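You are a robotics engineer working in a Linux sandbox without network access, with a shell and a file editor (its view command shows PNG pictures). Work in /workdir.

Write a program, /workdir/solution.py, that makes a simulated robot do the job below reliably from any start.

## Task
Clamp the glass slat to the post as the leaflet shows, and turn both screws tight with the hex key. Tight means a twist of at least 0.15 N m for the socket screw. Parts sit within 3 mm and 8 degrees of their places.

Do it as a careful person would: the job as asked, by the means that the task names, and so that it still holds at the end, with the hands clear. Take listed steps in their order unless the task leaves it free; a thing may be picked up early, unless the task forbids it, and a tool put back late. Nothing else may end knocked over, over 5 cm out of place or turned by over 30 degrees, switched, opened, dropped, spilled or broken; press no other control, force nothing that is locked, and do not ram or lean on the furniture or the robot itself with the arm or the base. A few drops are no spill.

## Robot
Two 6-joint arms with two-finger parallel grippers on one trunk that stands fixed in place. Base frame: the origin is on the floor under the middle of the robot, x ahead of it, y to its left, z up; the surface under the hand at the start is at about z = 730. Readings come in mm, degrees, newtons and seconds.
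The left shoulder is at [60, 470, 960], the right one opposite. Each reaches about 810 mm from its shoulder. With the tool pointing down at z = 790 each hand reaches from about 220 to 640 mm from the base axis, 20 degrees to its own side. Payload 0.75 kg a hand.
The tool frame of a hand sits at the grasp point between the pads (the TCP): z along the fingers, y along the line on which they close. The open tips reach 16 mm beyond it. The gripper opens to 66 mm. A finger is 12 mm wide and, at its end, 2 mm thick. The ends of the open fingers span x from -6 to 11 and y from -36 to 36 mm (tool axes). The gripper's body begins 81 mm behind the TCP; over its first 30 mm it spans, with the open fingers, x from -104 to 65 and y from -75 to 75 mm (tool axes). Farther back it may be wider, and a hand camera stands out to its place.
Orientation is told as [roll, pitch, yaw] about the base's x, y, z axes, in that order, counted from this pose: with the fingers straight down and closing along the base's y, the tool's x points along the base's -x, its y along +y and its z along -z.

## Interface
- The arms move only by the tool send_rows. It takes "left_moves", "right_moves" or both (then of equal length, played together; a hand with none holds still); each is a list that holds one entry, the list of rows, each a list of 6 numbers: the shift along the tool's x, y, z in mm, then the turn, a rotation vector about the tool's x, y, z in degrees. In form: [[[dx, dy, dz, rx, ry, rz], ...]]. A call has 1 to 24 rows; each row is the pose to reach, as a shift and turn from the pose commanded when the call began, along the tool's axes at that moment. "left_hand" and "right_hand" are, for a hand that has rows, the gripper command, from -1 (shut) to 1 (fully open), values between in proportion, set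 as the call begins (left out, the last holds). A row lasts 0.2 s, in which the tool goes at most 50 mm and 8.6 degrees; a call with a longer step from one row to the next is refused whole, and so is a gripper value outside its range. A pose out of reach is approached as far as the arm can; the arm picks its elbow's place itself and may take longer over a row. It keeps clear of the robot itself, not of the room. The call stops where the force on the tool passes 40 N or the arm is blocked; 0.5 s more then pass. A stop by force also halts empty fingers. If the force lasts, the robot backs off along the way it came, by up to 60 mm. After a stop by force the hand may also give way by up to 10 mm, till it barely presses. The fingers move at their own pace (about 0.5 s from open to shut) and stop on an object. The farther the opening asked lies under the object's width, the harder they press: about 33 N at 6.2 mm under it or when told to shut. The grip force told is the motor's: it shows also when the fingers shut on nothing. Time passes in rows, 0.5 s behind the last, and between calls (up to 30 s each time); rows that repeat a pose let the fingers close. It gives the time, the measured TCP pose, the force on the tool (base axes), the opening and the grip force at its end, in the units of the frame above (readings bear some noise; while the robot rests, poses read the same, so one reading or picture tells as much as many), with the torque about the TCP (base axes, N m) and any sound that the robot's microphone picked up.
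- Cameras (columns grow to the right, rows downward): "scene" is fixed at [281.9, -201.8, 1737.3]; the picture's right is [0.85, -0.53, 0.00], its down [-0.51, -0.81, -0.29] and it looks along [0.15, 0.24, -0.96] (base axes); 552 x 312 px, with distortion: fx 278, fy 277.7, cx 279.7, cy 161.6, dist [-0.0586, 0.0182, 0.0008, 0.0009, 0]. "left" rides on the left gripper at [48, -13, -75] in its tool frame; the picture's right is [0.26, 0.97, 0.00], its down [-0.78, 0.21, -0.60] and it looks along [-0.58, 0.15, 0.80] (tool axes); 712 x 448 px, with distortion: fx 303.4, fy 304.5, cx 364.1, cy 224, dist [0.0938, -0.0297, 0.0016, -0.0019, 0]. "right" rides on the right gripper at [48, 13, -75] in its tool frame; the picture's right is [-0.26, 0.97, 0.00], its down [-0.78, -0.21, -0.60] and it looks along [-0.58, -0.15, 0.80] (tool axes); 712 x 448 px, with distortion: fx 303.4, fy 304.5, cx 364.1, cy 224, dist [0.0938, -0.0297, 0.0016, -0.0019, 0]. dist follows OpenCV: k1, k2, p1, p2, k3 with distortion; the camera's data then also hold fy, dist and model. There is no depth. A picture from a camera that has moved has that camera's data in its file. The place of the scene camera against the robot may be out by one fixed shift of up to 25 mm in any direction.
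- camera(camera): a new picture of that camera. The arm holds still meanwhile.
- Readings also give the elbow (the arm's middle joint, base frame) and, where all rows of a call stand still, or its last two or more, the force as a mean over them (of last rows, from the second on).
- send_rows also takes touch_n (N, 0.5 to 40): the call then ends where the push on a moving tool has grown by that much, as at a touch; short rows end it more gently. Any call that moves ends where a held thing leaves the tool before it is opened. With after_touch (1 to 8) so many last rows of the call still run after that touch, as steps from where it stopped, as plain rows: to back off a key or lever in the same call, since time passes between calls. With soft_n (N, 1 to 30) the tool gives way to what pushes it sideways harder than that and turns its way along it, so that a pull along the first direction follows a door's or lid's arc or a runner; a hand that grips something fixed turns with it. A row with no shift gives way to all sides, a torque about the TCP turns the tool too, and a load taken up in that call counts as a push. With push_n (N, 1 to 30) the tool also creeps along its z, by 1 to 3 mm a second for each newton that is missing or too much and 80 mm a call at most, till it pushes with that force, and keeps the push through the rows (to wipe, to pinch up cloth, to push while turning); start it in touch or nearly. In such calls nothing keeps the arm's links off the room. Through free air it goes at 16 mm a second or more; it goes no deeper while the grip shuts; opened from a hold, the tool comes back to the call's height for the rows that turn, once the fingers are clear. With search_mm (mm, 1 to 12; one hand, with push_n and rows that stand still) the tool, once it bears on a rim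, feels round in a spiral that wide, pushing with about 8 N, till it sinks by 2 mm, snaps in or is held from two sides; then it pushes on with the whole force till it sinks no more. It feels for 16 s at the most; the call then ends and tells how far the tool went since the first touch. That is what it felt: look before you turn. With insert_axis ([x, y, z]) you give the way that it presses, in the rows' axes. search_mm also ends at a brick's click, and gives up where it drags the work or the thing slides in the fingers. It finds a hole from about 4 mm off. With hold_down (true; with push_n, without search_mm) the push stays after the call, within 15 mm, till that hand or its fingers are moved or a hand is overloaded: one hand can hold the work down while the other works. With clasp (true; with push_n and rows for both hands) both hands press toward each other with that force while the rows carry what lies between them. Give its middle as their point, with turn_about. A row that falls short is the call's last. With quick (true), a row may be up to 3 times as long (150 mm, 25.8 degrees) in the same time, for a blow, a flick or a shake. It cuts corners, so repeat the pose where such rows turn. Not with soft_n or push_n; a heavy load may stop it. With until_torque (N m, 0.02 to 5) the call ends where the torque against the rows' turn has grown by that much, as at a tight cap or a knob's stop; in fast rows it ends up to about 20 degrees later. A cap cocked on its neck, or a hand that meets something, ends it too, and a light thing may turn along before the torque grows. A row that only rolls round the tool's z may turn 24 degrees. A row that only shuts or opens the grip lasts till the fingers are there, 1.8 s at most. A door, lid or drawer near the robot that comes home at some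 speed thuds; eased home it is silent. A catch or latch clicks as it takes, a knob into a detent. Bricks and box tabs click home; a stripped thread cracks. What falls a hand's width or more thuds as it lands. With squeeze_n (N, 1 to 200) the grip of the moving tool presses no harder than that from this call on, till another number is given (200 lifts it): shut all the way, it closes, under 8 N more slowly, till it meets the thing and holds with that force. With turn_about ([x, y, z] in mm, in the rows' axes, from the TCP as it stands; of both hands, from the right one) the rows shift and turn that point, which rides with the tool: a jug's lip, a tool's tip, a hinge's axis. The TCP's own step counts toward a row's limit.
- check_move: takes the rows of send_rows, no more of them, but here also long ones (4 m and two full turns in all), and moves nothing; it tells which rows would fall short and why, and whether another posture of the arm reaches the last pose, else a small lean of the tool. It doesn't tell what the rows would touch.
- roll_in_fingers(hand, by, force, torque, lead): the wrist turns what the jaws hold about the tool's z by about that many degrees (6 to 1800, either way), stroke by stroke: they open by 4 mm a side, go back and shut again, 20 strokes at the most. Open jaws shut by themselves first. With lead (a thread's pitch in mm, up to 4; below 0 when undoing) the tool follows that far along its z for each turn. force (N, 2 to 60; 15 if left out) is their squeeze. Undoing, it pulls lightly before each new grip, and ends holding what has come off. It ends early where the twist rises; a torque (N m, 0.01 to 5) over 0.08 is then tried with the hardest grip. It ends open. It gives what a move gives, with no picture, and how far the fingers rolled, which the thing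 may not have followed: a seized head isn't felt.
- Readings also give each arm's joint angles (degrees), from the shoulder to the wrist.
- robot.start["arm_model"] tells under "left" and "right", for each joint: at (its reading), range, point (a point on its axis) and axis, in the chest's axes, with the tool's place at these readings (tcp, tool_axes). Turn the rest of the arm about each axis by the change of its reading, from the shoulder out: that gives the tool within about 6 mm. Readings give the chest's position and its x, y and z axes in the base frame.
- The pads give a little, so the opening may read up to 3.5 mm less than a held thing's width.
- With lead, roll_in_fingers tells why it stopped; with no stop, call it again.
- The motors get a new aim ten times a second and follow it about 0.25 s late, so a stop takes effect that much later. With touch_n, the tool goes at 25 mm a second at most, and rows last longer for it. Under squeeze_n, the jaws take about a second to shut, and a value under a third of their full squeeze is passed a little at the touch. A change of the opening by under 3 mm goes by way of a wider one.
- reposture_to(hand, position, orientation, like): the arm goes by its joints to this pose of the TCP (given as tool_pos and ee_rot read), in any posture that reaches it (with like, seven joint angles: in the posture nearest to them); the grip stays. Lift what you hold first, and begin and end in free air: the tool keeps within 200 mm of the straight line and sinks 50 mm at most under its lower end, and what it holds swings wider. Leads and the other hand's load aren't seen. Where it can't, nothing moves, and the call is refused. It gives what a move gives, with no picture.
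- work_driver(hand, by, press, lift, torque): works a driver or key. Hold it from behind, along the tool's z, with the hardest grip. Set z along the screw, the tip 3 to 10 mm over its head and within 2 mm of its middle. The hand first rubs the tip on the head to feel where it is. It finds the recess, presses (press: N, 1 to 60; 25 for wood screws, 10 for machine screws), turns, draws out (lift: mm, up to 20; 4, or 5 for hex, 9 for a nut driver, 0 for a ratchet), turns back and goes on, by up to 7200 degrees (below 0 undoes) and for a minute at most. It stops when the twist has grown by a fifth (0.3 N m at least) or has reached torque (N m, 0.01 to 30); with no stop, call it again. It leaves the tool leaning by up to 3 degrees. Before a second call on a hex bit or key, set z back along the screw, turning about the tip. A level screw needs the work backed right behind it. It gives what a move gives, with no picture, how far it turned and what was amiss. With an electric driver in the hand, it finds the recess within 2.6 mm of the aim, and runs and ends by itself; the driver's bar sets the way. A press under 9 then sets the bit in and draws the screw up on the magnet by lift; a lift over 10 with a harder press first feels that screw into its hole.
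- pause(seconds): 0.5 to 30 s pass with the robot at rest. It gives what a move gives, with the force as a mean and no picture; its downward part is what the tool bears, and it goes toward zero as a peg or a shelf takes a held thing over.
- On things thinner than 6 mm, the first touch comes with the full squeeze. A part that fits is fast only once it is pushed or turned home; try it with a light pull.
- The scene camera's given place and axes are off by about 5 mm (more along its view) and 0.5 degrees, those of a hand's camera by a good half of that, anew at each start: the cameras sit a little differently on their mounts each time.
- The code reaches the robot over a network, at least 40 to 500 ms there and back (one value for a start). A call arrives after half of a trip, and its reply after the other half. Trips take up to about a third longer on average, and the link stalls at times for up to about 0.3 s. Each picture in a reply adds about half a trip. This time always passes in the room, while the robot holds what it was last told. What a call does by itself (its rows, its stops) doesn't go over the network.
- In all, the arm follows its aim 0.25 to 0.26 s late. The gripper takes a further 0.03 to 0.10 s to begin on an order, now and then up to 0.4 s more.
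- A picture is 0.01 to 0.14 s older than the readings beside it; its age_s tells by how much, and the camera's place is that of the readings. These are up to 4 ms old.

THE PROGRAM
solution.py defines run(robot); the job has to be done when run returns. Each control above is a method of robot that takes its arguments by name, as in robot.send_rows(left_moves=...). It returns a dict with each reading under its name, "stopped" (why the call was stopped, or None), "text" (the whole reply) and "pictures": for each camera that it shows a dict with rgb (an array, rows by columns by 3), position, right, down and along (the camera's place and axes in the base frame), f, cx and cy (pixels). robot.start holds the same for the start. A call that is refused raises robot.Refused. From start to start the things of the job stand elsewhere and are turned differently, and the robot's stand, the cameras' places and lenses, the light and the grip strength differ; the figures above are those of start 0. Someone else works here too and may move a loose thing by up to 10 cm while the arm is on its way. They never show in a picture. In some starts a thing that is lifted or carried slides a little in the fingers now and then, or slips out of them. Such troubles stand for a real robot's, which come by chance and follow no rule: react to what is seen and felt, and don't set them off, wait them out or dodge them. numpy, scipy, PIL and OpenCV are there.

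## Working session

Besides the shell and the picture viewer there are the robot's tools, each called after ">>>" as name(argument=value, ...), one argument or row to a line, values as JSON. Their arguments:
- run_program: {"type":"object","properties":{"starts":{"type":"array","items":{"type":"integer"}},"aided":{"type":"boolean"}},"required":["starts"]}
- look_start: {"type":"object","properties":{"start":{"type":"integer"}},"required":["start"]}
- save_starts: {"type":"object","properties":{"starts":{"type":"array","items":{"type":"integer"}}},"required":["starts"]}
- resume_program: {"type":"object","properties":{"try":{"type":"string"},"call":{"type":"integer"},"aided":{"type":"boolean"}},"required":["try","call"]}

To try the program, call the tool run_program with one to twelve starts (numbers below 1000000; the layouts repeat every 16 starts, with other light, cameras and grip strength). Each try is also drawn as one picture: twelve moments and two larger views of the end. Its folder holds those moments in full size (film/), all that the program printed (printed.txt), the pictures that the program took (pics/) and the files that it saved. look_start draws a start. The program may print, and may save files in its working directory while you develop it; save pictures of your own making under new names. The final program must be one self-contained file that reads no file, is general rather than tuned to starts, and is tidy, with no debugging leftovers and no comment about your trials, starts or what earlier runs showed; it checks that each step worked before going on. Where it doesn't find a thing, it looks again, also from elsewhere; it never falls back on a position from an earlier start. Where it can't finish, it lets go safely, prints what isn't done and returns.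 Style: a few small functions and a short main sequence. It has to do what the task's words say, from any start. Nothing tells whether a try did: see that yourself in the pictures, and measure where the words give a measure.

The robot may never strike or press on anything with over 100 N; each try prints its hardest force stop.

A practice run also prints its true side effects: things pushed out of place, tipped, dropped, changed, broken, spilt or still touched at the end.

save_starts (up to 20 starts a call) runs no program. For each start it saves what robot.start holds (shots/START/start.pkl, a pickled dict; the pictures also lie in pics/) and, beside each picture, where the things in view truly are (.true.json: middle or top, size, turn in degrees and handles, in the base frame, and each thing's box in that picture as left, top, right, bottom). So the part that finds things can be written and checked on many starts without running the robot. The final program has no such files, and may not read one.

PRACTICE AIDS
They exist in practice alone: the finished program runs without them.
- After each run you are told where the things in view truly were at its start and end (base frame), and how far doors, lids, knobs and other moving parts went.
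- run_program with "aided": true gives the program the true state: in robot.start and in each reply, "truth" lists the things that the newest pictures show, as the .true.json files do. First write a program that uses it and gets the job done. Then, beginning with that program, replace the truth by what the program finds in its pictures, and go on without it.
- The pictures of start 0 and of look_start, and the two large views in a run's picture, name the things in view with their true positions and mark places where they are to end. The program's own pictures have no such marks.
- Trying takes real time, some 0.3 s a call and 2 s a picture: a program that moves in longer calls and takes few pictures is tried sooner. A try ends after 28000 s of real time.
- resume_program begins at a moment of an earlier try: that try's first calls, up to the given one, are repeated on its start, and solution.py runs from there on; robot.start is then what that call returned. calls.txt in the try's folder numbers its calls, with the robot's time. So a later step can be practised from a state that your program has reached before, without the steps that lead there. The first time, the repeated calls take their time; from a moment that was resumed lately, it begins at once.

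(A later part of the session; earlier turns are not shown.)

```bash
cd /workdir && cat src/g_handle.py
```

```text
from f_things import *

# ---------------------------------------------------------------- picking up and putting down

SIDES = (116, -4, -124)                                     # of the last joint, a third of a turn apart
STEEP = (33, 36, 39)                                        # leans at which to take a fallen thing, so as to stand it up


def raised(T, height):
    return moved(T, (0, 0, height))


def ease(bench, arm, tool, width, more, points):
    """A cost for this pose of the hand: infinite where it is out of reach or runs into something."""
    strain = arm.strain(tool)
    room = bench.clearance(tool, min(66, width + more), points, gap=width) if strain < 0 else -1
    cramp = np.inf if room < 0 else np.interp(room, (1, 1.5, 10), (100, 25, 0))
    return cramp + 0.5 * max(0, strain + 25) + 0.03 * abs(arm.solve(tool)[5])


def plan(bench, arm, thing, goals, leans=(0, 8, -8, 16, -16, 24, -24)):
    """The best (pose of the thing, tool pose in its frame, the one of the goals to set it at, width of the grip), or None."""
    points, options = bench.crowd(thing), [(np.inf,)]
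    for number, (grip, width) in enumerate(thing.grasps(leans)):
        if any(bench.buried(carry(thing.place @ grip, TIP + (0, side * (width / 2 + 3), 0.5)), thing) for side in (-1, 1)):
            continue
        first, last = (min(((ease(bench, arm, T @ grip, width, more, points), T) for T in places), key=lambda one: one[0])
                       for places, more in ((thing.turned(thing.place), thing.slack), (goals, 6)))
        lean = 180 - tilt_of(last[1] @ grip)
        if lean < 60:
            options.append((first[0] + last[0] + lean + width * (not thing.fallen) + number / 10, first[1], grip, last[1], width))
    return min(options, key=lambda one: one[0])[1:] or None


def home_in(arm, goal, across=1.2, along=1.5, spot=TIP, tries=5, degrees=1.5):
    """Correct until the tool's spot is that near its goal."""
    for attempt in range(tries + 3):
        miss = arm.miss(goal, spot)
        worst = max(np.hypot(*miss[:2]) / across, abs(miss[2]) / along, np.linalg.norm(miss[3:]) / degrees)
        if worst < 1 or attempt >= tries and np.hypot(*miss[:2]) < 2 * across:
            return
        arm.shift(0.85 * arm.correction(goal, spot, np.array([across, across, along, *[degrees] * 3]) / 3), 3)


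def reach_for(bench, arm, thing, grip, width):
    """Bring the open fingers down around the thing, following it by sight."""
    opening = min(66, width + thing.slack)
    tall = carry(thing.place, thing.shape.points)[:, 2].max() - carry(thing.place @ grip, TIP)[2]
    bench.travel(arm, raised(thing.place @ grip, tall + 40), opening=opening)
    for shift, height in ((3, tall + 8), (1.2, 1)):
        if not bench.refit(arm.look(), thing, shift, max(0.33, thing.sure - 0.2)):
            raise Mishap(f"the {thing.name} is not where it was")
        if height == 1:
            home_in(arm, raised(thing.place @ grip, tall + 5), min(2.5, (opening - width) / 6), 3)
        arm.move(raised(thing.place @ grip, height), pace=8 if height > 1 else 4)
    home_in(arm, thing.place @ grip, *((0.8, 1.3, TIP, 7, 0.7) if thing.shape is KEY else (1.5, 1.3)))
    if thing.fallen or thing.shape is RIDGE:                # so low that the fingertips have to be on the board
        arm.anchor()
        bear_down(arm, 0.5)
    dbg("reach", thing.name, arm.miss(thing.place @ grip))  #DBG


def close_on(arm, thing, width):
    arm.grip(0, squeeze_n=12)
    arm.grip(0, squeeze_n=200)
    dbg("  width", arm.width, width)  #DBG
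    if not width - 4.5 < arm.width < width + 2.5:
        raise Mishap(f"the {thing.name} is not in the hand")
    arm.hold(thing, thing.place)
    arm.span = arm.width


def sight_held(bench, arm, view, shift, shifts, slides=(0,), slack=0.0, pitches=(0,)):
    """Fit the held thing from starts that far along the fingers' width, slid that far out of them, and pitched so."""
    thing, across = arm.cargo, arm.tool[:3, 1]
    shape, slender = HELD_SCREW if thing.shape is SCREW else thing.shape, thing.period == 0
    pivot = flat(*carry(arm.tool, TIP - 5.5 * slender * Z), np.degrees(np.arctan2(-across[0], across[1])))
    free, fits, others = thing.rise > 1, [], bench.screens(thing) * slender
    pitching = max(0.7, 2 * slack / (1 + free), max(pitches) / 3) * thing.rocks
    doubt = shift, 0.3, max(thing.rise, slack), 0.4 * min(1, thing.rocks), pitching, 0.6
    reaches = (12, 8, 6, 4, 3, 2, 2)[2 if slender else not free:]
    for slid in slides:
        guess = raised(thing.place, -slid)
        starts = [pivot @ pose((x, 0, z), turn(Y, pitch)) @ inv(pivot) @ guess for x in shifts
                  for z in (0, -3.5, 3.5)[:1 + 2 * free] for pitch in ((0, -6, 6) if thing.shape is COVER else pitches)]
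        fits.append(view.best_fit(shape, guess, swing(guess, pivot, *doubt), starts, others, reaches))
    return max(fits, key=lambda fit: fit[1])


def take(bench, arm, thing, grip, width, rise=25, leeway=2.5):
    """Pick the thing up, gripping it anew where it sits farther than leeway from its place in the hand."""
    reach_for(bench, arm, thing, grip, width)
    thing.origin = thing.place
    for attempt in range(3):
        close_on(arm, thing, width)
        arm.held[1, 3] = inv(grip)[1, 3]                    # the fingers centre it, and turn a fallen one their way
        if thing.fallen:
            arm.held = moved(inv(grip), inv(grip)[:3, :3] @ (inv(arm.held)[:3, 3] - grip[:3, 3]) * (-1, 0, -1))
        thing.place, view = arm.tool @ arm.held, arm.look()
        T, _ = sight_held(bench, arm, view, 1.2, (0, -1.5, 1.5, -3, 3))
        dbg("  gripped", _, twist(arm.held, inv(arm.tool) @ T), (inv(arm.tool) @ T - inv(grip))[:3, 3]); snap(view, [(thing.shape, T)])  #DBG
        arm.hold(thing, T)
        if attempt == 2 or thing.fallen or abs((arm.held - inv(grip))[0, 3]) < leeway:
            break
        arm.cargo = None
        arm.grip(min(66, width + 12))
        home_in(arm, thing.place @ grip, 0.6 * leeway, 1.3)
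    arm.load, goal = thing.weight * Z, raised(arm.tool, rise)
    if thing is bench.key and not thing.fallen:             # it leans in its stand, which rights it on the way out
        goal = moved(goal, (bench.stand.place - thing.place)[:3, 3] * (1, 1, 0))
    for _ in range(3):
        arm.move(goal, pace=6)
        dbg("  lift", arm.miss(goal))  #DBG
        if arm.miss(goal)[2] < 10:
            return
    raise Mishap(f"the {thing.name} does not come up")


def check_hold(bench, arm, view, shift=0.3):
    """See how the thing sits in the hand now: much as before, unless it has plainly slid or turned."""
    thing = arm.cargo
    if arm.width < arm.span - 3:
        raise Mishap(f"the {thing.name} has left the hand")
    thin, slender = thing.rise > 1, thing.period == 0
    slides = range(0, 25, 8) if thin else range(-4, 25, 4)
    fits = [(sight_held(bench, arm, view, shift, (0, -2, 2)[:1 + 2 * thin]), 0),
            (sight_held(bench, arm, view, shift, [0], slides, 2), 0.14 if slender else 0.08)]
    if slender:
        pitched = sight_held(bench, arm, view, max(shift, 0.8), (0, -2, 2), slack=1, pitches=range(-32, 33, 8))
        fits.append((pitched, 0.04 if shift > 1 else 0.12))
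    (T, merit), _ = max(fits, key=lambda fit: fit[0][1] - fit[1])
    dbg("hold", thing.name, fits[0][0][1], merit, arm.width, twist(arm.held, inv(arm.tool) @ T)); snap(view, [(thing.shape, T), (POST, bench.post.place, bench.screens(bench.post))][:1 + (bench.post.place is not None)], "h")  #DBG
    if merit > 0.35:
        arm.hold(thing, T)


def sight_shaft(bench, arm):
    """The key's handle hides its shaft from the hand's camera: show it to the other hand's, from three sides."""
    key, watcher, errors = arm.cargo, arm.other, []
    show = hand_at(bench.stand.place[:3, 3] + (0, 110, 200), 0)
    bench.travel(arm, show @ flat(0, 0, 0, SIDES[0] - arm.solve(show)[5]))
    lens = watcher.mount[:3, 3] + 330 * unit(np.array([-1, 0.26 * watcher.sign, 1]))
    bench.hop(watcher, hand_at(key.middle, bearing(watcher.shoulder, key.middle), 28, lens), 66)
    for side in SIDES:
        if side != SIDES[0]:
            arm.roll(side)
        view = watcher.look()
        frame = flat(*carry(key.place, 85 * Z), bearing(view.camera[:3, 3], key.middle))
        starts = [frame @ pose((0, y, 0), turn(X, tilt)) @ inv(frame) @ key.place
                  for y in range(-9, 10, 3) for tilt in range(-12, 13, 2)]
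        T, merit = view.best_fit(SHAFT, key.place, swing(key.place, frame, 0.01, 8, 0.01, 8, 0.01, 0.01), starts, (), (3, 2, 2))
        dbg("  shaft", merit, twist(inv(frame) @ key.place, inv(frame) @ T)[[1, 3]]); snap(view, [(SHAFT, T), (SHAFT, key.place)], "s")  #DBG
        errors.append(twist(arm.held, inv(arm.tool) @ T) if merit > 0.5 else None)
    if any(error is None for error in errors):
        return check_hold(bench, arm, arm.look(), 1.5)
    sighted = arm.tool @ moved(arm.held, 2 * np.mean(errors, 0))        # what is amiss with the watcher cancels out
    arm.hold(key, sighted)
    check_hold(bench, arm, arm.look())
    arm.hold(key, raised(sighted, key.place[2, 3] - sighted[2, 3]))
    dbg("sighted", 2 * np.mean(errors, 0), arm.held[:3, 3], 180 - tilt_of(arm.held))  #DBG


def let_go(bench, arm, rise=45):
    """Take the strain off the arm, open the fingers as far as there is room and draw them off upward."""
    points, arm.cargo, arm.load = bench.crowd(arm.cargo), None, 0 * Z
    arm.send([arm.q] * 2)
    arm.slacken()
    openings = [min(66, arm.width + more) for more in (26, 18, 12)]
    roomy = (opening for opening in openings if bench.clearance(arm.tool, opening, points, gap=arm.width) > 1)
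    arm.grip(next(roomy, min(66, arm.width + 8)))
    dbg("  open", arm.width, arm.force, arm.tool[:3, 3])  #DBG
    goal = raised(arm.tool, rise)
    arm.move(goal, pace=5)
    dbg("  off", arm.miss(goal))  #DBG


def bear_down(arm, degrees):
    """Lower the hand by the shoulder alone, which presses without sliding."""
    arm.shift(degrees * SHOULDER, 4)


def wiggle(arm, tool, spot, radius, rock=0.0):
    """With the wrist, spiral the held spot out and in again round its goal, rocking it a little about the vertical."""
    steer = np.linalg.pinv(arm.slopes(arm.q, carry(arm.tool, spot))[[0, 1, 5], 3:])
    angles = np.arange(1, 23) * np.pi / 4
    sweep = np.c_[np.cos(angles), np.sin(angles), 0.3 * np.sin(1.6 * angles)] * abs(np.sin(angles / 5.5))[:, None] ** 0.7
    centre = arm.miss(tool, spot)[[0, 1, 5]].clip(-3, 3)
    sweep = radius * sweep + np.outer(rock * np.sin(angles * 4 / 11), Z)
    arm.send([arm.aim + np.r_[0, 0, 0, steer @ (centre + one)] for one in sweep])
    arm.heading[3:] = 0


def feel_in(arm, tool, spot, mouth, rock=0.0):
    """From just over a mouth that high above the tool's goal, press lightly and wiggle; give how deep the thing went."""
    rim, hover, enough = raised(tool, mouth), raised(tool, mouth + 2), 0.6 * min(mouth, 8)
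    drift = arm.slopes(arm.q, carry(tool, spot))[:3, 1]
    hover = moved(hover, drift * (1, 1, 0) * 2 / drift[2])
    arm.move(hover, pace=3)
    home_in(arm, hover, 0.9, 1.5, spot, 3, 0.8)
    dbg("  hover", arm.miss(hover, spot))  #DBG
    bear_down(arm, 1.0 + 0.13 * arm.load[2] + 0.12 * -arm.miss(hover, spot)[2])
    spirals = [(2.2, 0, 0), (3.2, 0, 0), *[(3.2, 1.8, 0), (3.2, -0.9, 1.6), (3.2, -0.9, -1.6)] * bool(rock), (4.4, 0, 0)]
    for number, (radius, x, y) in enumerate([*spirals, (0, 0, 0)]):
        if 1.2 < arm.miss(rim, spot)[2] < enough:
            bear_down(arm, 0.35)
        dbg("  feel", radius, arm.miss(rim, spot), arm.force)  #DBG
        if arm.miss(rim, spot)[2] > enough or not radius:
            return arm.miss(rim, spot)[2]
        wiggle(arm, moved(tool, (x, y, 0)), spot, radius, rock * (-1) ** number)


def push_home(arm, tool, spot):
    """Follow the thing down to its seat; give the height that is left."""
    for _ in range(4):
        left = -arm.miss(tool, spot)[2]
        arm.send(arm.route(raised(tool, max(0, left - 8)), pace=2))
        bear_down(arm, 0.6)
        dbg("  home", arm.miss(tool, spot), arm.force)  #DBG
        if -arm.miss(tool, spot)[2] < 0.8 or left + arm.miss(tool, spot)[2] < 0.5:
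            break
    return -arm.miss(tool, spot)[2]


def present(bench, arm, base, where, height, aside=0.0, doubt=0.3):
    """Bring the held thing that high over its place (where, in the base's frame), looking at both on the way;
    give the tool's pose that will set it there."""
    def tool(height):
        return base.place @ flat(aside, 0, height) @ where @ inv(arm.held)

    hidden = arm.cargo.shape is KEY and tilt_of(arm.held) > 160
    if hidden:
        sight_shaft(bench, arm)
    if base.shape is COVER:                                 # a screw's tilt in the fingers shows best before the bright jig
        bench.travel(arm, moved(tool(0), carry(bench.jig.place, (-55, 0, 100)) - carry(base.place @ where, 0 * Z)))
        check_hold(bench, arm, arm.look(), 1.5)
        doubt = 0.3
    bench.travel(arm, tool(height + 22))
    seen = base in (bench.jig, bench.stand)                 # what is set on these hides most of them
    for last in (False, True):
        view = arm.look()
        if not hidden:
            check_hold(bench, arm, view, doubt)
        seen |= bench.refit(view, base, 1 if last else 2)
        if not last:
            arm.move(tool(height), pace=6)
    if not seen:
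        raise Mishap(f"the {base.name} is not where it was")
    return base.place @ where @ inv(arm.held)


def buckled(bench, arm):
    """Whether a screw that gives way under the hand has swung aside in the fingers, rather than gone in."""
    thing, before = arm.cargo, arm.held
    if thing.shape is not SCREW:
        return False
    check_hold(bench, arm, arm.look())
    if tilt_of(thing.place) < 14:
        arm.hold(thing, arm.tool @ before)
    return tilt_of(thing.place) >= 14


def seat(bench, arm, base, where, mouth):
    """Bring the held thing to its place on the base, in through a mouth that high."""
    thing = arm.cargo
    for attempt in range(4):
        tool = present(bench, arm, base, where, *((24, -5) if thing.shape is COVER else (mouth + 10, 0)), 1.5 if attempt else 0.3)
        spot, leeway = arm.held[:3, 3], {PIN: 1.4, COVER: 2.2}.get(thing.shape, 3.2) + 0.4 * attempt
        if thing.shape is COVER:                            # down beside the post's tube first
            arm.move(moved(tool, base.place[:3, :3] @ (-5, 0, 10)), pace=4)
        depth = feel_in(arm, tool, spot, mouth)
        if depth > min(3.5, mouth / 2) and not buckled(bench, arm) and push_home(arm, tool, spot) < leeway:
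            return
        if thing.period == 0 and depth <= 3.5:
            arm.hold(thing, raised(thing.place, depth))
        arm.move(raised(arm.tool, mouth + 10 + arm.miss(tool)[2]), pace=4)
    raise Mishap(f"the {thing.name} does not go in")


def set_down(bench, arm, goal):
    """Stand the held thing at goal, on something flat, and let go."""
    bench.travel(arm, raised(goal @ inv(arm.held), 30))
    check_hold(bench, arm, arm.look(), 1.5)
    tool, spot = goal @ inv(arm.held), arm.held[:3, 3]
    arm.move(raised(tool, 3), pace=4)
    home_in(arm, raised(tool, 3), 2, 1.5, spot, 4)
    push_home(arm, tool, spot)
    let_go(bench, arm)


def put_back(bench, arm):
    """Return the held thing to where it was taken from, and the key to its stand."""
    thing = arm.cargo
    if thing is bench.key and tilt_of(thing.origin) < 60:
        yaw = yaw_of(thing.origin) + wrap(yaw_of(bench.board) + bench.key_turn - yaw_of(thing.origin), 180)
        thing.origin = flat(*bench.stand.place[:3, 3], yaw)
        seat(bench, arm, bench.stand, inv(bench.stand.place) @ thing.origin, 45)
        let_go(bench, arm, 70)
    else:
        set_down(bench, arm, thing.origin)


def empty_hands(bench):
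    """Put back what a hand still carries, and draw the hands off the work."""
    for arm in bench.arms:
        for attempt in range(4):
            with suppress(Mishap):
                if arm.cargo and arm.cargo.origin is not None and arm.width > arm.span - 3 and attempt < 3:
                    put_back(bench, arm)
                elif arm.cargo or carry(arm.tool, TIP)[2] < BOARD + 120:
                    let_go(bench, arm, 60)
                break


def follow_jig(bench):
    """See whether the jig has been pushed, and with it what is on it."""
    before = bench.jig.place
    riders = [thing for thing in bench.besides() if JIG.gap(before, thing.middle[None]) < 0]
    bench.find(bench.jig)
    motion, bench.jig.place = bench.jig.place @ inv(before), before
    if np.linalg.norm(twist(before, motion @ before)) > 3:
        for thing in riders:
            thing.place = motion @ thing.place


def persist(bench, thing, step, *args):
    """Do a step with a thing; after a mishap, let go, find the thing again and start over."""
    for attempt in range(6):
        try:
            if attempt:
                follow_jig(bench)
            if attempt or thing.place is None:
                bench.find(thing)
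            return step(bench, thing, *args)
        except Mishap as mishap:
            print(f"Setback with the {thing.name}: {mishap}.")
            empty_hands(bench)
    raise Trouble(f"too many setbacks with the {thing.name}")


def free_places(bench, arm, thing, motion):
    """Poses for the thing on a free part of the board that will be handy for the left hand after the motion."""
    spots = [carry(bench.board, (x, y, 0)) for x in range(-230, 91, 20) for y in range(-370, 381, 20)]
    spots = [spot for spot in spots if 330 < np.linalg.norm((carry(motion, spot) - bench.left.shoulder)[:2]) < 550 and all(
        other.shape.gap(other.place, spot[None]) > min(60, thing.shape.radius) + 22 for other in bench.besides(thing))]
    spots.sort(key=lambda spot: np.linalg.norm(spot - thing.middle) + np.linalg.norm(spot - arm.shoulder))
    if not thing.fallen:
        return [T for spot in spots[:9:2] for T in thing.rests(spot, 30) if abs(wrap(yaw_of(T), thing.period or 360)) < 95]
    points, (grip, width) = bench.crowd(thing), thing.grasps([STEEP[1]])[0]         # a leaning hand has to take it from there
    costs = [(ease(bench, bench.left, T @ grip, width, 40, points), T)
             for spot in spots[:150:3] for T in thing.rests(spot, 30, True)]
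    return [T for cost, T in sorted(costs, key=lambda one: one[0])[:12] if cost < np.inf]


def relocate(bench, thing, motion=pose()):
    """Move the thing to where it is easier to take; a fallen pin is stood on top of the post if it can be."""
    for arm, stand_up in [(bench.left, True)] * (thing.fallen and thing.shape is PIN) + [(arm, False) for arm in bench.arms]:
        if stand_up:
            goals, leans = [T for y in (90, 0) for T in thing.turned(bench.post.place @ flat(0, y, 40))], STEEP
        else:
            goals, leans = free_places(bench, arm, thing, motion), range(-48, 49, 4)
        way = goals and plan(bench, arm, thing, goals, leans)
        if way:
            thing.place, grip, goal, width = way
            take(bench, arm, thing, grip, width)
            return set_down(bench, arm, goal)
    raise Trouble(f"no grip serves to move the {thing.name}")
```

```bash
cd /workdir && cat src/d_arm.py && cat tmp/prs.py tmp/hov.py
```

```text
from c_shapes import *

# ---------------------------------------------------------------- an arm (joint angles in degrees)

UPPER, FORE, HAND, BEND = 305.85, 300.0, 199.7, 11.227
DOWN = np.diag([-1.0, 1, -1])
TIP = np.array([3.2, 0, 15.2])                              # between the ends of the fingers, in tool axes
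SAG = np.array([0, 0.3, 0.13, 0.68, 0.27, 0]) / 100         # per mm that the hand's weight acts beside a joint
PLAY = np.array([0.18, 0.11, 0.53, 0.16, 0.3, 0.24])        # by which a joint trails its aim
GIVE = np.array([0.03, 0.03, 0.02, 0.05, 0.05, 0]) / 100    # the same for each newton of a load
SHOULDER, ROLL = np.eye(6)[[1, 5]]


class Trouble(Exception):
    """The job cannot go on."""


class Mishap(Trouble):
    """A step went wrong in a way that a fresh try may mend."""


def chain(q):
    """The tool's pose from the shoulder, the joints' axes, and a point on each."""
    base = turn(Z, q[0])
    elbow = base @ turn(Y, q[1] + BEND) @ (0, 0, UPPER)
    fore = base @ turn(Y, q[1] + q[2] - 90)
    wrist = elbow + FORE * fore[:, 0]
    hand = fore @ turn(X, q[3]) @ turn(Y, q[4])
    tool = pose(wrist + HAND * hand[:, 0], hand @ turn(X, q[5]) @ turn(Y, 90))
    axes = np.array([Z, base[:, 1], base[:, 1], fore[:, 0], hand[:, 1], hand[:, 0]])
    return tool, axes, np.array([0 * Z, 0 * Z, elbow, wrist, wrist, wrist])


def joints(T, reach=604.0):
    x, y, z = wrist = T[:3, 3] - HAND * T[:3, 2]
    span = min(np.linalg.norm(wrist), reach)
    base = np.degrees(np.arctan2(y, x))
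    rise = np.arctan2(np.hypot(x, y), z) - np.arccos((UPPER ** 2 + span ** 2 - FORE ** 2) / (2 * UPPER * span))
    fold = np.arccos((span ** 2 - UPPER ** 2 - FORE ** 2) / (2 * UPPER * FORE))
    hand = (turn(Z, base) @ turn(Y, np.degrees(rise + fold) - 90)).T @ T[:3, :3] @ turn(Y, -90)
    wrist_angles = (np.arctan2(hand[1, 0], -hand[2, 0]), np.arccos(np.clip(hand[0, 0], -1, 1)),
                    np.arctan2(hand[0, 1], hand[0, 2]))
    return np.r_[base, np.degrees(rise) - BEND, np.degrees(fold) + BEND, np.degrees(wrist_angles)]


def sag_and_play(q, load):
    tool, axes, points = chain(q)
    lever, torque = ((axes * np.cross(carry(tool, (0, 0, z)) - points, -force)).sum(1) for z, force in ((-90, Z), (10, load)))
    return SAG * lever + GIVE * torque, PLAY + SHOULDER * 0.0022 * abs(lever) + 0.25 * GIVE * abs(torque)


def hand_at(point, yaw, lean=0.0, spot=TIP):
    """The tool pose with its spot at point; at yaw 0 it closes along y and leans its fingers toward +x."""
    rotation = turn(Z, yaw) @ turn(Y, -lean) @ DOWN
    return pose(np.asarray(point) - rotation @ spot, rotation)


class Arm:
    def __init__(self, robot, side):
        self.robot, self.side, self.sign = robot, side, 1 if side == "left" else -1
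        self.shoulder = np.array([60.0, 470 * self.sign, 960])
        self.error = np.zeros(9)                            # joint offsets and a shift: from readings to the room
        self.heading = np.zeros(6)                          # the way each joint last went, -1 to 1
        self.load = 0 * Z                                   # the force that the hand exerts (N)
        self.gains = np.ones(3)                             # of its camera's red, green and blue
        self.cargo, self.held, self.span = None, None, 0    # what it holds, its pose in the hand, its width
        self.read(robot.start)
        self.anchor()
        mount = pose((48, -13 * self.sign, -75), turn(Z, -90 - 14.84 * self.sign) @ turn(X, 36.62) @ turn(Z, 180))
        view, fingers = View(robot.start["pictures"][side], mount), finger_shape(self.width)
        starts = [view.sweep(fingers, pose(depth * mount[:3, 2])) for depth in range(-9, 10, 3)]
        self.mount = inv(view.best_fit(fingers, pose(), spread(3, 3, 3, 0.3, 0.3, 0.3), starts)[0]) @ mount

    def read(self, reply):
        rotation = Rotation.from_euler("xyz", reply[self.side + "_ee_rot"], degrees=True).as_matrix() @ DOWN
        self.q = joints(pose(reply[self.side + "_tool_pos"] - self.shoulder, rotation))
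        self.width, self.squeeze = reply[self.side + "_width"], reply[self.side + "_grasp_force"]
        self.force, self.torque = np.array(reply[self.side + "_force"]), reply[self.side + "_moment"][2]
        if self.cargo:
            self.cargo.place = self.tool @ self.held

    def hold(self, thing, T):
        """Note that the thing is in the hand, and now at T."""
        self.cargo, self.held, thing.place = thing, inv(self.tool) @ T, T

    def anchor(self):
        """Reckon the motors' aim anew from where the arm stands."""
        sag, play = sag_and_play(self.q, self.load)
        self.aim = self.q - sag + play * self.heading

    def place(self, q):
        return moved(chain(q + self.error[:6])[0], self.shoulder + self.error[6:])

    def solve(self, T):
        return joints(moved(T, -self.shoulder - self.error[6:]), 597) - self.error[:6]

    @property
    def tool(self):
        return self.place(self.q)

    def strain(self, T):
        """Above 0 where the pose is out of reach, and the lower the more at ease the arm is there."""
        q = self.solve(T)
        span = np.linalg.norm(T[:3, 3] - HAND * T[:3, 2] - self.shoulder - self.error[6:])
        palm = carry(chain(q)[0], (0, 0, -90)) + self.shoulder
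        trunk = min(222 + 28 * min(1, 1.5 * abs(T[0, 1])) - palm[0], 680 - abs(palm[1]))
        return max(span - 592, 230 - span, trunk, 2 * (abs(q[5]) - 163), 2 * (18 - q[4]), 2 * (q[4] - 118), abs(q[3]) - 85)

    def route(self, *goals, pace=45.0):
        """The motors' aims that take the tool through the goals on straight lines."""
        q, aims = self.q, []
        for goal in goals:
            first, last, start = q, self.solve(goal), self.place(q)
            way = twist(start, goal)[:3]
            count = int(max(np.linalg.norm(way) / pace, np.linalg.norm(last - first) / 9)) + 1
            for share in np.arange(1, count + 1) / count:
                before = q
                q = self.solve(pose(start[:3, 3] + share * way, self.place(first + share * (last - first))[:3, :3]))
                self.heading = np.clip(self.heading + (q - before) / 0.2, -1, 1)
                sag, play = sag_and_play(q, self.load)
                aims.append(q - sag + play * self.heading)
        return aims

    def send(self, aims=(), opening=None, **options):
        drive({self: list(aims) or [self.aim]}, {self: opening}, **options)

    def move(self, *goals, pace=45.0, opening=None):
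        self.send(self.route(*goals, pace=pace), opening)
        self.anchor()

    def shift(self, change, rows=4):
        """Turn the joints evenly by a small change, their play taken up on the way."""
        heading = np.clip(self.heading + change / 0.12, -1, 1)
        change = change + 0.8 * sag_and_play(self.q, self.load)[1] * (heading - self.heading)
        self.heading = heading
        self.send([self.aim + change * (row + 1) / rows for row in range(rows)])

    def roll(self, angle, pace=22, **options):
        """Turn the last joint alone to this angle."""
        change = angle - self.aim[5]
        rows = int(abs(change) / pace) + 1
        self.heading[5] = np.sign(change)
        self.send([self.aim + ROLL * change * (row + 1) / rows for row in range(rows)], **options)

    def slacken(self):
        """Note that the motors aim at the very pose in which the arm stands."""
        self.heading = np.clip(np.divide(*sag_and_play(self.q, self.load)), -1, 1)
        self.aim = self.q

    def slopes(self, q, point):
        """The twist of the tool about a point in the room for a degree of each joint."""
        _, axes, points = chain(q + self.error[:6])
        return np.c_[np.radians(np.cross(axes, point - self.shoulder - self.error[6:] - points)), axes].T

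    def miss(self, goal, spot=TIP):
        return twist(self.tool @ pose(spot), goal @ pose(spot))

    def correction(self, goal, spot, leeway):
        """The small joint change that best brings the tool to goal, reversing as few joints as it can."""
        slopes, miss = self.slopes(self.q, carry(self.tool, spot)) / leeway[:, None], self.miss(goal, spot) / leeway
        cost = np.full(6, 0.3)
        for _ in range(3):
            change = np.linalg.solve(slopes.T @ slopes + np.diag(cost), slopes.T @ miss)
            cost = 0.2 + sag_and_play(self.q, self.load)[1] * (1.3 - self.heading * np.sign(change)) / (abs(change) + 0.03)
        return change

    def grip(self, opening, **options):
        self.send([self.aim] * 3, opening, **options)

    def look(self):
        """A view from the hand's camera, with the fingers marked as hiding the room."""
        view = View(self.robot.camera(camera=self.side)["pictures"][self.side], self.mount, self.gains)
        for side in (-1, 1):
            for hull in FINGER_HULLS:
                corners = carry(inv(self.mount), (hull + (0, self.width / 2, 0)) * (1, side, 1))
                xy = corners[:, :2] / corners[:, 2:]
                pixels = xy * (1 + 0.07 * np.minimum((xy ** 2).sum(1, keepdims=True), 1)) * view.focal + view.centre
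                cv2.fillConvexPoly(view.free, cv2.convexHull(np.int32(pixels.round())), 0)
        view.free = cv2.erode(view.free, np.ones((5, 5), np.uint8))
        view.camera = self.tool @ self.mount
        return view


def drive(routes, openings=None, pace=48, **options):
    """Play the routes of one or both arms together, in rows as short as the robot asks for."""
    count = max(map(len, routes.values()))
    paths = {arm: [arm.aim, *aims, *[aims[-1]] * (count - len(aims))] for arm, aims in routes.items()}
    rows = []
    for i in range(count):
        steps = [twist(chain(path[i])[0], chain(path[i + 1])[0]) for path in paths.values()]
        most = 8.2 if any((path[i] - path[i + 1])[:5].any() for path in paths.values()) else 23
        parts = int(max(max(np.linalg.norm(step[:3]) / pace, np.linalg.norm(step[3:]) / most) for step in steps)) + 1
        rows += [{arm: path[i] + (path[i + 1] - path[i]) * (k + 1) / parts for arm, path in paths.items()}
                 for k in range(parts)]
    for first in range(0, len(rows), 24):
        batch, call = rows[first:first + 24], dict(options)
        for arm in routes:
            start = inv(chain(arm.aim)[0])
            call[arm.side + "_moves"] = [[twist(pose(), start @ chain(row[arm])[0]).tolist() for row in batch]]
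            if (openings or {}).get(arm) is not None:
                call[arm.side + "_hand"] = float(np.clip(openings[arm] / 33 - 1, -1, 1))
        reply = arm.robot.send_rows(**call)
        short = max(map(float, re.findall(r"short by ([\d.]+) mm", reply["text"])), default=0)
        stop = reply["stopped"] or (short > 8 and "a pose was out of reach")
        for arm in (arm, arm.other):
            arm.aim = batch[-1].get(arm, arm.aim)
            if arm in routes or stop:
                arm.read(reply)
            if stop:
                arm.slacken()
                arm.anchor()
        if stop:
            raise Mishap(stop)
import sys,glob,pickle,numpy as np
from scipy.spatial.transform import Rotation as Ro
np.set_printoptions(suppress=True,precision=2,linewidth=200)
rows=[]
for run in sys.argv[1:]:
  for d in sorted(glob.glob('/workdir/runs/%03d_start*'%int(run))):
    what=None; A={}; phase='right'; h=None
    for l in open(d+'/dbg.txt'):
        w=l.replace('[',' ').replace(']',' ').split()
        if len(w)<3 or not w[0].isdigit(): continue
        if w[1]=='MARK' and w[2]=='slid': phase='left'
        if w[1]=='reach': what=w[2]
        if w[1]=='hover': h=int(w[0]); hz=float(w[4])
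        if w[1]=='feel' and h is not None: A[h+1]=(what,phase,hz,float(w[5]),int(w[0])-h); h=None
    f=open(d+'/log.pk','rb'); prev=None
    while True:
        try: n,name,k,o=pickle.load(f)
        except EOFError: break
        if n in A and name=='send_rows':
            what,s,hz,z0,cnt=A[n]; R=Ro.from_euler('xyz',o[s+'_ee_rot'],degrees=True).as_matrix()@np.diag([-1,1,-1])
            cmd=R@np.array(k[s+'_moves'][0][-1][:3]); act=np.subtract(o[s+'_tool_pos'],prev[s+'_tool_pos']); p=np.array(o[s+'_tool_pos']); lever=np.hypot(p[0]-60,abs(p[1])-470 if (p[1]>0)==(s=='left') else 470+abs(p[1]))
            rows.append((what,s,lever,prev[s+'_force'][2],o[s+'_force'][2],-cmd[2],-act[2],hz,z0))
        if name=='send_rows': prev=o
pickle.dump(rows,open('tmp/prs.pk','wb'))
for s in('left','right'):
  for what in('screw','pin','pad','glass','cover','key','post'):
    M=np.array([r[2:] for r in rows if r[:2]==(what,s)])
    if len(M)<5: continue
    lever,f0,f1,c,a,hz,z0=M.T; x=np.degrees((c-a)/lever)/lever*450; A=np.c_[x,np.ones(len(x))]; co=np.linalg.lstsq(A,f1-f0,rcond=None)[0]; free=z0>3
    print(s,what,len(M),'lever %.0f'%lever.mean(),'N/deg@450',co,'res %.2f'%np.std(A@co-(f1-f0)),'f0',np.percentile(f0,[5,25,50,75,95]),'free f1',np.percentile(f1[free],[5,50,95]) if free.any() else '', 'rim f1',np.percentile(f1[z0<1.2],[5,50,95]) if (z0<1.2).any() else '')
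for r in sorted([r for r in rows if r[0]=='screw' and r[8]<1.2],key=lambda r:r[4]): print(r[1],np.array(r[2:]))
import sys,glob,pickle,numpy as np
np.set_printoptions(suppress=True,precision=1,linewidth=200)
rows=[]
for run in sys.argv[1:]:
  for d in sorted(glob.glob('/workdir/runs/%03d_start*'%int(run))):
    st=glob.glob(d+'/state_*_covers.pkl')
    if not st: continue
    first=int(st[0].split('state_')[1][:4]); f=open(d+'/log.pk','rb'); TR={}
    while True:
        try: n,name,k,o=pickle.load(f)
        except EOFError: break
        if n>=first and o.get('truth'): TR[n]=o['truth']
    what=None; cur=None; dz=0; cz=[]
    for l in open(d+'/dbg.txt'):
        w=l.replace('[',' ').replace(']',' ').split()
        if len(w)<3 or not w[0].isdigit(): continue
        n=int(w[0])
        if w[1]=='fitted' and w[2]=='cover': cz.append(float(w[5]))
        if n<first: continue
        if w[1]=='reach': what=w[2]; cur=None; dz=0; tries=0
        if w[1]=='refit' and w[2]=='cover' and float(w[3])>.37: dz+=float(w[6])
        if what=='screw' and w[1]=='hover' and tries==0:
            tries=1; m=np.array(w[2:5],float); sc=[t for t in TR.get(n,[]) if 'screw' in t['name'] and t['centre'][2]>805]
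            if sc: cur=dict(s=d[14:],m=m,c=np.array(sc[0]['centre']),tilt=sc[0]['tilt'],dz=dz,feels=[],cz=cz.pop(0) if cz else 0)
        if cur and w[1]=='feel': cur['feels'].append((float(w[5]),float(w[11])))
        if cur and w[1]=='rolled':
            sc=[t for k in range(n,n+6) for t in TR.get(k,[]) if 'screw' in t['name'] and abs(t['centre'][1]-cur['c'][1])<10]
            if sc:
                e=cur['c']-np.r_[sc[0]['centre'][:2],819]+cur['m']; rows.append([*e,cur['dz'],cur['cz'],cur['feels'][0][1],len(cur['feels'])])
                print(cur['s'],'err',e,'tilt',cur['tilt'],'cover dz %.1f %.1f'%(cur['cz'],cur['dz']),np.array(cur['feels']).T.tolist()[1][:1],len(cur['feels']))
            cur=None
R=np.array(rows); print(R.mean(0),R.std(0)); print(np.round(np.corrcoef(np.c_[R,R[:,3]+R[:,4]].T)*10))
```

```bash
cd /workdir && cat src/i_job.py
```

```text
from h_board import *

# ---------------------------------------------------------------- the steps of the leaflet

STROKE = 152                                                # degrees either way that the last joint is turned
TIGHT = 0.3                                                 # N m as read: well over what the task asks


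def survey(bench):
    """Gauge the arms by the jig, and find all the things, the tall ones first."""
    bench.gauge = calibrate(bench.robot, bench.arms)
    bench.home = bench.board = bench.jig.place = bench.gauge.jigs[0]
    for fitting in (bench.rests, *bench.ridges):
        fitting.place = bench.board @ flat(*fitting.haunts[0], 0)
    for thing in (bench.stand, bench.key, bench.rack, bench.post, *bench.pins, *bench.screws, bench.glass, *bench.pads):
        if not bench.spot(thing):
            bench.find(thing)
    for cover in bench.covers:                              # one that hangs over the edge is found once the board is gone
        bench.spot(cover)
    bench.key_turn = yaw_of(inv(bench.board) @ bench.key.place)


def sits_at(thing, goal):
    """Whether the thing is at goal, or at a pose that is the same for it."""
    misses = [carry(T, thing.shape.skin) - carry(goal, thing.shape.skin) for T in thing.turned(thing.place)]
    return any(np.hypot(*miss[:, :2].T).max() < 6 and abs(miss[:, 2].mean()) < 2.5 for miss in misses)


def screw_hole(bench, screw, height):
    """The place that high in the hole for this screw, in the post's frame."""
    return flat(-33, 62 * np.sign(carry(inv(bench.post.place), screw.place[:3, 3])[1]), height)


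def find_thread(bench, arm):
    """Wiggle the held screw, and its cover with it, until its end sinks into the mouth of the thread."""
    spot = arm.held[:3, 3]
    tool = moved(arm.tool, (bench.post.place @ screw_hole(bench, arm.cargo, 20) - arm.cargo.place)[:3, 3])
    for radius in (1.6, 2.4, 3.2):
        bear_down(arm, 0.3)
        wiggle(arm, tool, spot, radius)
        dbg("  thread", arm.miss(tool, spot)[:3], arm.force)  #DBG
        if arm.miss(tool, spot)[2] > 1.5:
            return


def confirm(bench, arm, thing, base, where):
    """Look, from up to three sides, whether the thing has stayed at its place on the base."""
    merits = []
    for number in range(3):
        view = number and bench.behold(thing.place[:3, 3], 150 + thing.shape.radius, number, [arm]) or arm.look()
        bench.refit(view, base, 1.5)
        thing.place, merit = bench.locate(view, thing, base.place @ where, 1.5)
        dbg("refit", thing.name, merit, twist(base.place @ where, thing.place)); snap(view, [(thing.shape, thing.place, bench.screens(thing))], "c")  #DBG
        merits.append(merit * sits_at(thing, base.place @ where))
        if merits[-1] > (0.4 if thing.shape is SCREW else 0.55) or sum(merits) > 1.3:
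            dbg("fitted", thing.name, twist(base.place @ where, thing.place))  #DBG
            return
    raise Mishap(f"the {thing.name} is not at its place")


def fit_part(bench, thing, base, where, mouth, arm=None):
    """Take the thing and seat it on the base, in through a mouth that high."""
    arm = arm or bench.left
    if sits_at(thing, base.place @ where):
        return
    way = plan(bench, arm, thing, thing.turned(base.place @ where), *[STEEP] * thing.fallen)
    if way is None:
        relocate(bench, thing)
        raise Mishap(f"no grip serves to fit the {thing.name}")
    thing.place, grip, goal, width = way
    where = inv(base.place) @ goal
    take(bench, arm, thing, grip, width)
    seat(bench, arm, base, where, mouth)
    if thing.shape is COVER:
        home_in(arm, base.place @ where @ inv(arm.held), 0.7, 3, arm.held[:3, 3], 4, 1)
    if base.shape is COVER:
        find_thread(bench, arm)
        base, where = bench.post, screw_hole(bench, thing, 18.7)
    let_go(bench, arm, 70 if thing is bench.key else 45)
    confirm(bench, arm, thing, base, where)


def stow(bench, screw, hole):
    """Stand the screw in the rack, where it cannot tip over when the board moves."""
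    where = flat(0, hole * np.sign(bench.rack.place[1, 1]), 0)
    if not screw.fallen and plan(bench, bench.right, screw, screw.turned(bench.rack.place @ where)):
        fit_part(bench, screw, bench.rack, where, 11, bench.right)


def wound_back(bench, arm, where, held, angle):
    """The place on the post turned so that, with the held pose there, the arm's last joint is at -angle."""
    return where @ flat(0, 0, 0, angle + arm.solve(bench.post.place @ where @ inv(held))[5])


def run_down(bench, screw, stir):
    """Spin the screw most of the way down with a light grip; with stir, wiggle it first."""
    arm, spot = bench.left, TIP * (0.25, 0, 1)
    grip = hand_at((0, 0, 0), 0, spot=spot)
    where = wound_back(bench, arm, screw_hole(bench, screw, 43), inv(grip), STROKE) @ grip
    bench.travel(arm, raised(bench.post.place @ where, 35), opening=26)
    bench.refit(arm.look(), bench.post, 1)
    tool = bench.post.place @ where
    for stroke in range(4):
        if abs(arm.miss(tool, spot)[2]) > 5:
            arm.move(raised(tool, 14), pace=8)
            home_in(arm, raised(tool, 14), 1.5, 2, spot)
            arm.move(tool, pace=3)
        home_in(arm, tool, 1, 1.3, spot, 5, 3)
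        arm.grip(0, squeeze_n=5)
        if stroke == 0 and arm.width < 8:
            raise Mishap("the screw is not in its hole")
        try:
            if stir and stroke < 2:
                wiggle(arm, tool, spot, 2.5)
            arm.roll(STROKE)
            dbg("  rolled", arm.miss(tool, spot)[:3], arm.width, arm.torque)  #DBG
            arm.grip(26)
        except Mishap:                                      # the fingers have slid off the head
            arm.move(raised(arm.tool, 16), pace=4, opening=26)
        if stroke < 3:
            arm.roll(-STROKE)
    screw.place = bench.post.place @ screw_hole(bench, screw, 16.3)
    arm.move(raised(arm.tool, 40), pace=5)


def fit_screw(bench, screw, cover, stir=False):
    if not sits_at(screw, bench.post.place @ screw_hole(bench, screw, 16.3)):
        fit_part(bench, screw, cover, pose(), 20)
    run_down(bench, screw, stir)


def turn_home(arm):
    """Turn the key on as far as the hand can, and by small steps once it bites; tell whether the screw is tight."""
    try:
        arm.roll(STROKE, 6, until_torque=0.12)
        return False
    except Mishap as stop:
        if "torque" not in str(stop):
            raise
    bear_down(arm, 0.6)
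    while arm.q[5] < STROKE + 8 and arm.torque < TIGHT and arm.aim[5] - arm.q[5] < 6:
        arm.roll(arm.aim[5] + 3.5, 2)
        dbg("  t", arm.q[5], arm.aim[5] - arm.q[5], arm.torque, arm.width)  #DBG
    if arm.torque >= TIGHT:
        print(f"A screw is tight at {arm.torque:.2f} N m.")
    return arm.torque >= TIGHT


def draw_out(arm):
    """Take the twist off the key and lift it out of the screw; where it sticks, go down again and rock it."""
    inside = arm.tool[2, 3]
    for rock in (0, -3, 6, -6):
        for step in range(5):
            if step < 2 - bool(rock) or arm.torque > 0.08:
                arm.roll(min(arm.aim[5], arm.q[5] + 1) - 2, 2)
                dbg("  ease", arm.q[5], arm.torque)  #DBG
        arm.roll(arm.aim[5] + rock, 2)
        arm.move(raised(arm.tool, 16), pace=3)
        dbg("  out", arm.tool[2, 3] - inside, arm.force)  #DBG
        if arm.force[2] > -7:
            return
        arm.move(raised(arm.tool, inside - arm.tool[2, 3]), pace=3)
    raise Mishap("the key sticks in the screw")


def turn_screw(bench, arm, screw):
    """Set the held key in the screw and turn it, stroke by stroke; tell whether it has come tight."""
    for _ in range(8):
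        where = wound_back(bench, arm, screw_hole(bench, screw, 42.5), arm.held, -SIDES[-1])
        tool, spot, tight = present(bench, arm, bench.post, where, 15), arm.held[:3, 3], False
        if feel_in(arm, tool, spot, 5.5, 28) > 1.5:
            if tilt_of(arm.held) < 178.5:                   # right the hand over the screw; the key swivels in the fingers
                upright = hand_at(carry(arm.tool, TIP) - Z, yaw_of(arm.tool) + 180)
                arm.send(arm.route(upright, pace=2) * 2)
            bear_down(arm, 0.5)
            tight = turn_home(arm)
        draw_out(arm)
        if tight:
            return True
    return False


def tighten(bench, key, loose):
    """Turn the loose screws with the key, strike those off that come tight, and put it back."""
    arm = bench.left
    if key.fallen:
        fit_part(bench, key, bench.stand, pose(), 45)
    if not loose and sits_at(key, flat(*bench.stand.place[:3, 3], yaw_of(bench.board) + bench.key_turn)):
        return
    way = plan(bench, arm, key, [bench.screws[0].place @ flat(0, 0, 34, yaw) for yaw in range(0, 360, 15)], [0])
    if way is None:
        raise Trouble("no grip serves to take the key")
    key.place, grip, _, width = way
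    bench.refit(bench.behold(bench.stand.middle, 190, 1, [arm]), bench.stand, 3)
    take(bench, arm, key, grip, width, 60, 1.8)
    for screw in list(loose):
        if turn_screw(bench, arm, screw):
            loose.remove(screw)
    put_back(bench, arm)
    confirm(bench, arm, key, bench.stand, inv(bench.stand.place) @ key.origin)


def tighten_all(bench):
    """Turn both screws tight; one that will not take is started anew by hand."""
    loose = list(bench.screws)
    for attempt in range(4):
        for screw in loose * (attempt == 2):
            persist(bench, screw, fit_screw, bench.covers[bench.screws.index(screw)], True)
        persist(bench, bench.key, tighten, loose)
        if not loose:
            return
    raise Trouble("a screw does not come tight")


def steps(bench):
    """The job as a list of (what, function, its further arguments)."""
    def fit(what, things, base, x, ys, z, mouth):
        return [(what, persist, thing, fit_part, base, flat(x, y, z), mouth) for thing, y in zip(things, ys)]

    return [("find the parts", survey),
            *[("stow a screw", persist, screw, stow, hole) for screw, hole in zip(bench.screws, HOLES)],
            ("bring the board within reach", bring_near),
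            *fit("set the post in the jig", [bench.post], bench.jig, 45, [0], 18, 11),
            *fit("put in a pin", bench.pins, bench.post, -62, CLAMPS, 2.5, 7.5),
            *fit("lay a pad", bench.pads, bench.post, -62, CLAMPS, 10, 17.5),
            *fit("lay the glass", [bench.glass], bench.post, -76.5, [0], 16, 11.5),
            *fit("lay a cover", bench.covers, bench.post, -33, CLAMPS, 20, 3.5),
            *[("put in a screw", persist, screw, fit_screw, cover) for screw, cover in zip(bench.screws, bench.covers)],
            ("turn the screws tight and put the key back", tighten_all),
            ("slide the board back", slide_home)]


def run(robot):
    bench = Bench(robot)
    todo = steps(bench)
    try:
        while todo:
            _, step, *arguments = todo[0]
            step(bench, *arguments)
            todo.pop(0)
    except (Trouble, robot.Refused) as trouble:
        print(f"Stopped: {trouble}. Not done: {'; '.join(what for what, *_ in todo)}.")
        if bench.board is not None:
            empty_hands(bench)
```

```bash
cd /workdir && python3 tmp/prs.py 45 46 52 2>&1 | head -120
```

```text
Traceback (most recent call last):
  File "/workdir/tmp/prs.py", line 8, in <module>
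    for l in open(d+'/dbg.txt'):
             ~~~~^^^^^^^^^^^^^^
FileNotFoundError: [Errno 2] No such file or directory: '/workdir/runs/045_start56/dbg.txt'
```

```bash
cd /workdir && cat tmp/ff.py; cat tmp/steps.py; cat src/devtools.py
```

```text
import sys,glob,numpy as np,collections
R=collections.defaultdict(list)
for run in sys.argv[1:]:
  for d in sorted(glob.glob('/workdir/runs/%03d_start*'%int(run))):
    what=None; cur=None; phase='stow'; tight=0
    def end():
        global cur
        if cur and cur['f']: R[cur['k']].append(cur)
        cur=None
    for l in open(d+'/dbg.txt'):
        w=l.replace('[',' ').replace(']',' ').split()
        if len(w)<3 or not w[0].isdigit(): continue
        if w[1]=='MARK' and w[2]=='slid': phase=''
        if w[1]=='reach': what=w[2]; tight=0
        if w[1]=='t' and float(w[4])>=.3: tight+=1
        if w[1]=='hover': end(); cur=dict(k=phase+str(what)+('back' if tight>=2 else ''),f=[],s=d[14:],n=w[0],hz=float(w[4]))
        elif w[1]=='feel' and cur: cur['f'].append((float(w[2]),float(w[5]),float(w[11])))
    end()
for k,v in R.items():
    lim={'key':1.5,'cover':1.75}.get(k,3.5); rim=[c for c in v if len(c['f'])>1]
    print(k,len(v),'on rim',len(rim))
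    for lo,hi in((-9,3),(3,5),(5,7),(7,9),(9,11),(11,40)):
        x=[c for c in rim if lo<=c['f'][0][2]<hi]
        if x: print(f'    {lo}..{hi} N: n {len(x)} ok {sum(c["f"][-1][1]>lim for c in x)} first {sum(c["f"][1][1]>lim for c in x)} z0 {np.mean([c["f"][0][1] for c in x]):.1f}')
import sys,time,glob,traceback; sys.path[:0]=['/workdir/tmp','/workdir/src']
from i_job import *
from logrobot import Log
NAMES='found stow1 stow2 slid post pin1 pins pad1 pads glass cover1 covers screw1 screws tight home'.split()
def refresh(b):
    """give a pickled bench the current definitions of its things"""
    import f_things
    keep=f_things.Arm
    arms=iter(b.arms); f_things.Arm=lambda *a:next(arms)
    new=Bench(b.robot); f_things.Arm=keep
    olds=b.things
    news=[t for t in new.things if len(olds)==len(new.things) or t is not new.rests]; new.rests.place=b.board
    for old,t in zip(olds,news): t.place=old.place; t.origin=getattr(old,'origin',None)
    new.gauge=getattr(b,'gauge',None); new.key_turn=getattr(b,'key_turn',0)
    new.board=b.board; new.home=b.home
    for k,v in b.__dict__.items(): new.__dict__.setdefault(k,v)
    b.__dict__=new.__dict__
    for a in b.arms:
        if not hasattr(a,'cargo'): a.cargo,a.held,a.span=None,None,0; a.load=a.load*Z
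        if a.cargo: a.cargo=news[olds.index(a.cargo)]
def inject(drops):
    """practice only: open the hand on the way, to try the recovery"""
    import g_handle,i_job,os
    start=int(os.getcwd().split('start')[-1].split('_')[0]) if 'start' in os.getcwd() else 0
    todo=list(drops.get(start,())); rng=np.random.default_rng(start); orig=g_handle.present
    def present(bench,arm,base,where,*a):
        if arm.cargo.name in todo and arm is bench.left:
            todo.remove(arm.cargo.name); goal=base.place@flat(0,0,45)@where@inv(arm.held); mid=arm.tool
            mid[:2,3]+=rng.uniform(0,.5)*(goal-mid)[:2,3]; mid[2,3]+=rng.uniform(35,80)
            bench.hop(arm,mid); arm.grip(min(66,arm.width+14)); arm.grip(0); raise Mishap('test drop of '+arm.cargo.name)
        return orig(bench,arm,base,where,*a)
    g_handle.present=i_job.present=present
    if 'scene' in todo:
        import e_bench; rj=e_bench.rough_jig
        e_bench.rough_jig=lambda v:None if v.rgb.shape[0]<400 else rj(v)
def crash(): dbg('CRASH',' '.join(l.strip().split('/')[-1].replace('", line','') for l in traceback.format_exc().split('\n') if 'File' in l)[-250:],traceback.format_exc().split('\n')[-2])
def go(robot,state=None,until=None,steps=steps,drops={},more=0):
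    try:
        inject(drops)
        if state:
            path=glob.glob('/workdir/runs/'+state+'.pkl')[0]; n,done=path[:-4].split('_')[-2:]
            robot=Log(robot,int(n)); b=robot.load(path); refresh(b); first=NAMES.index(done)+1
        else: robot=Log(robot); b=Bench(robot); first=0
        for name,(what,f,*args) in list(zip(NAMES,steps(b)))[first:]:
            try: f(b,*args)
            except Exception:
                if more==0 or name in('found','slid','post') or robot.calls>950: raise
                more-=1; crash(); empty_hands(b)
            mark(name,b)
            if name==until or robot.calls>1250: break
    except Exception: crash()
    dbg('cpu',time.process_time())
def _logged(s,*a):
    if 'torque grew' not in str(a[0]): dbg('MISHAP',str(a[0]).replace('; the commanded pose is now the measured one',''))
    Exception.__init__(s,*a)
Mishap.__init__=_logged
import numpy as np,cv2,pickle,os
np.set_printoptions(suppress=True,precision=1,linewidth=220)
ON=[False]; ROBOT=[None]; N=[0]
def dbg(*a):
    if not ON[0]: return
    r=ROBOT[0]
    with open('dbg.txt','a') as f: print(f'[{r.calls}]' if r else '',*[round(float(x),2) if isinstance(x,(float,np.floating)) else x for x in a],file=f)
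def snap(v,items,name=''):
    if not ON[0]: return
    from dev import draw
    r=ROBOT[0]; n=r.calls if r else N[0]; N[0]+=1
    cv2.imwrite(f'v{n:04d}{name}.jpg',draw(v,items,2,gamma=.6)[...,::-1],[1,80])
def mark(name,state):
    if not ON[0]: return
    r=ROBOT[0]; dbg('MARK',name); r.save(name,state)
```

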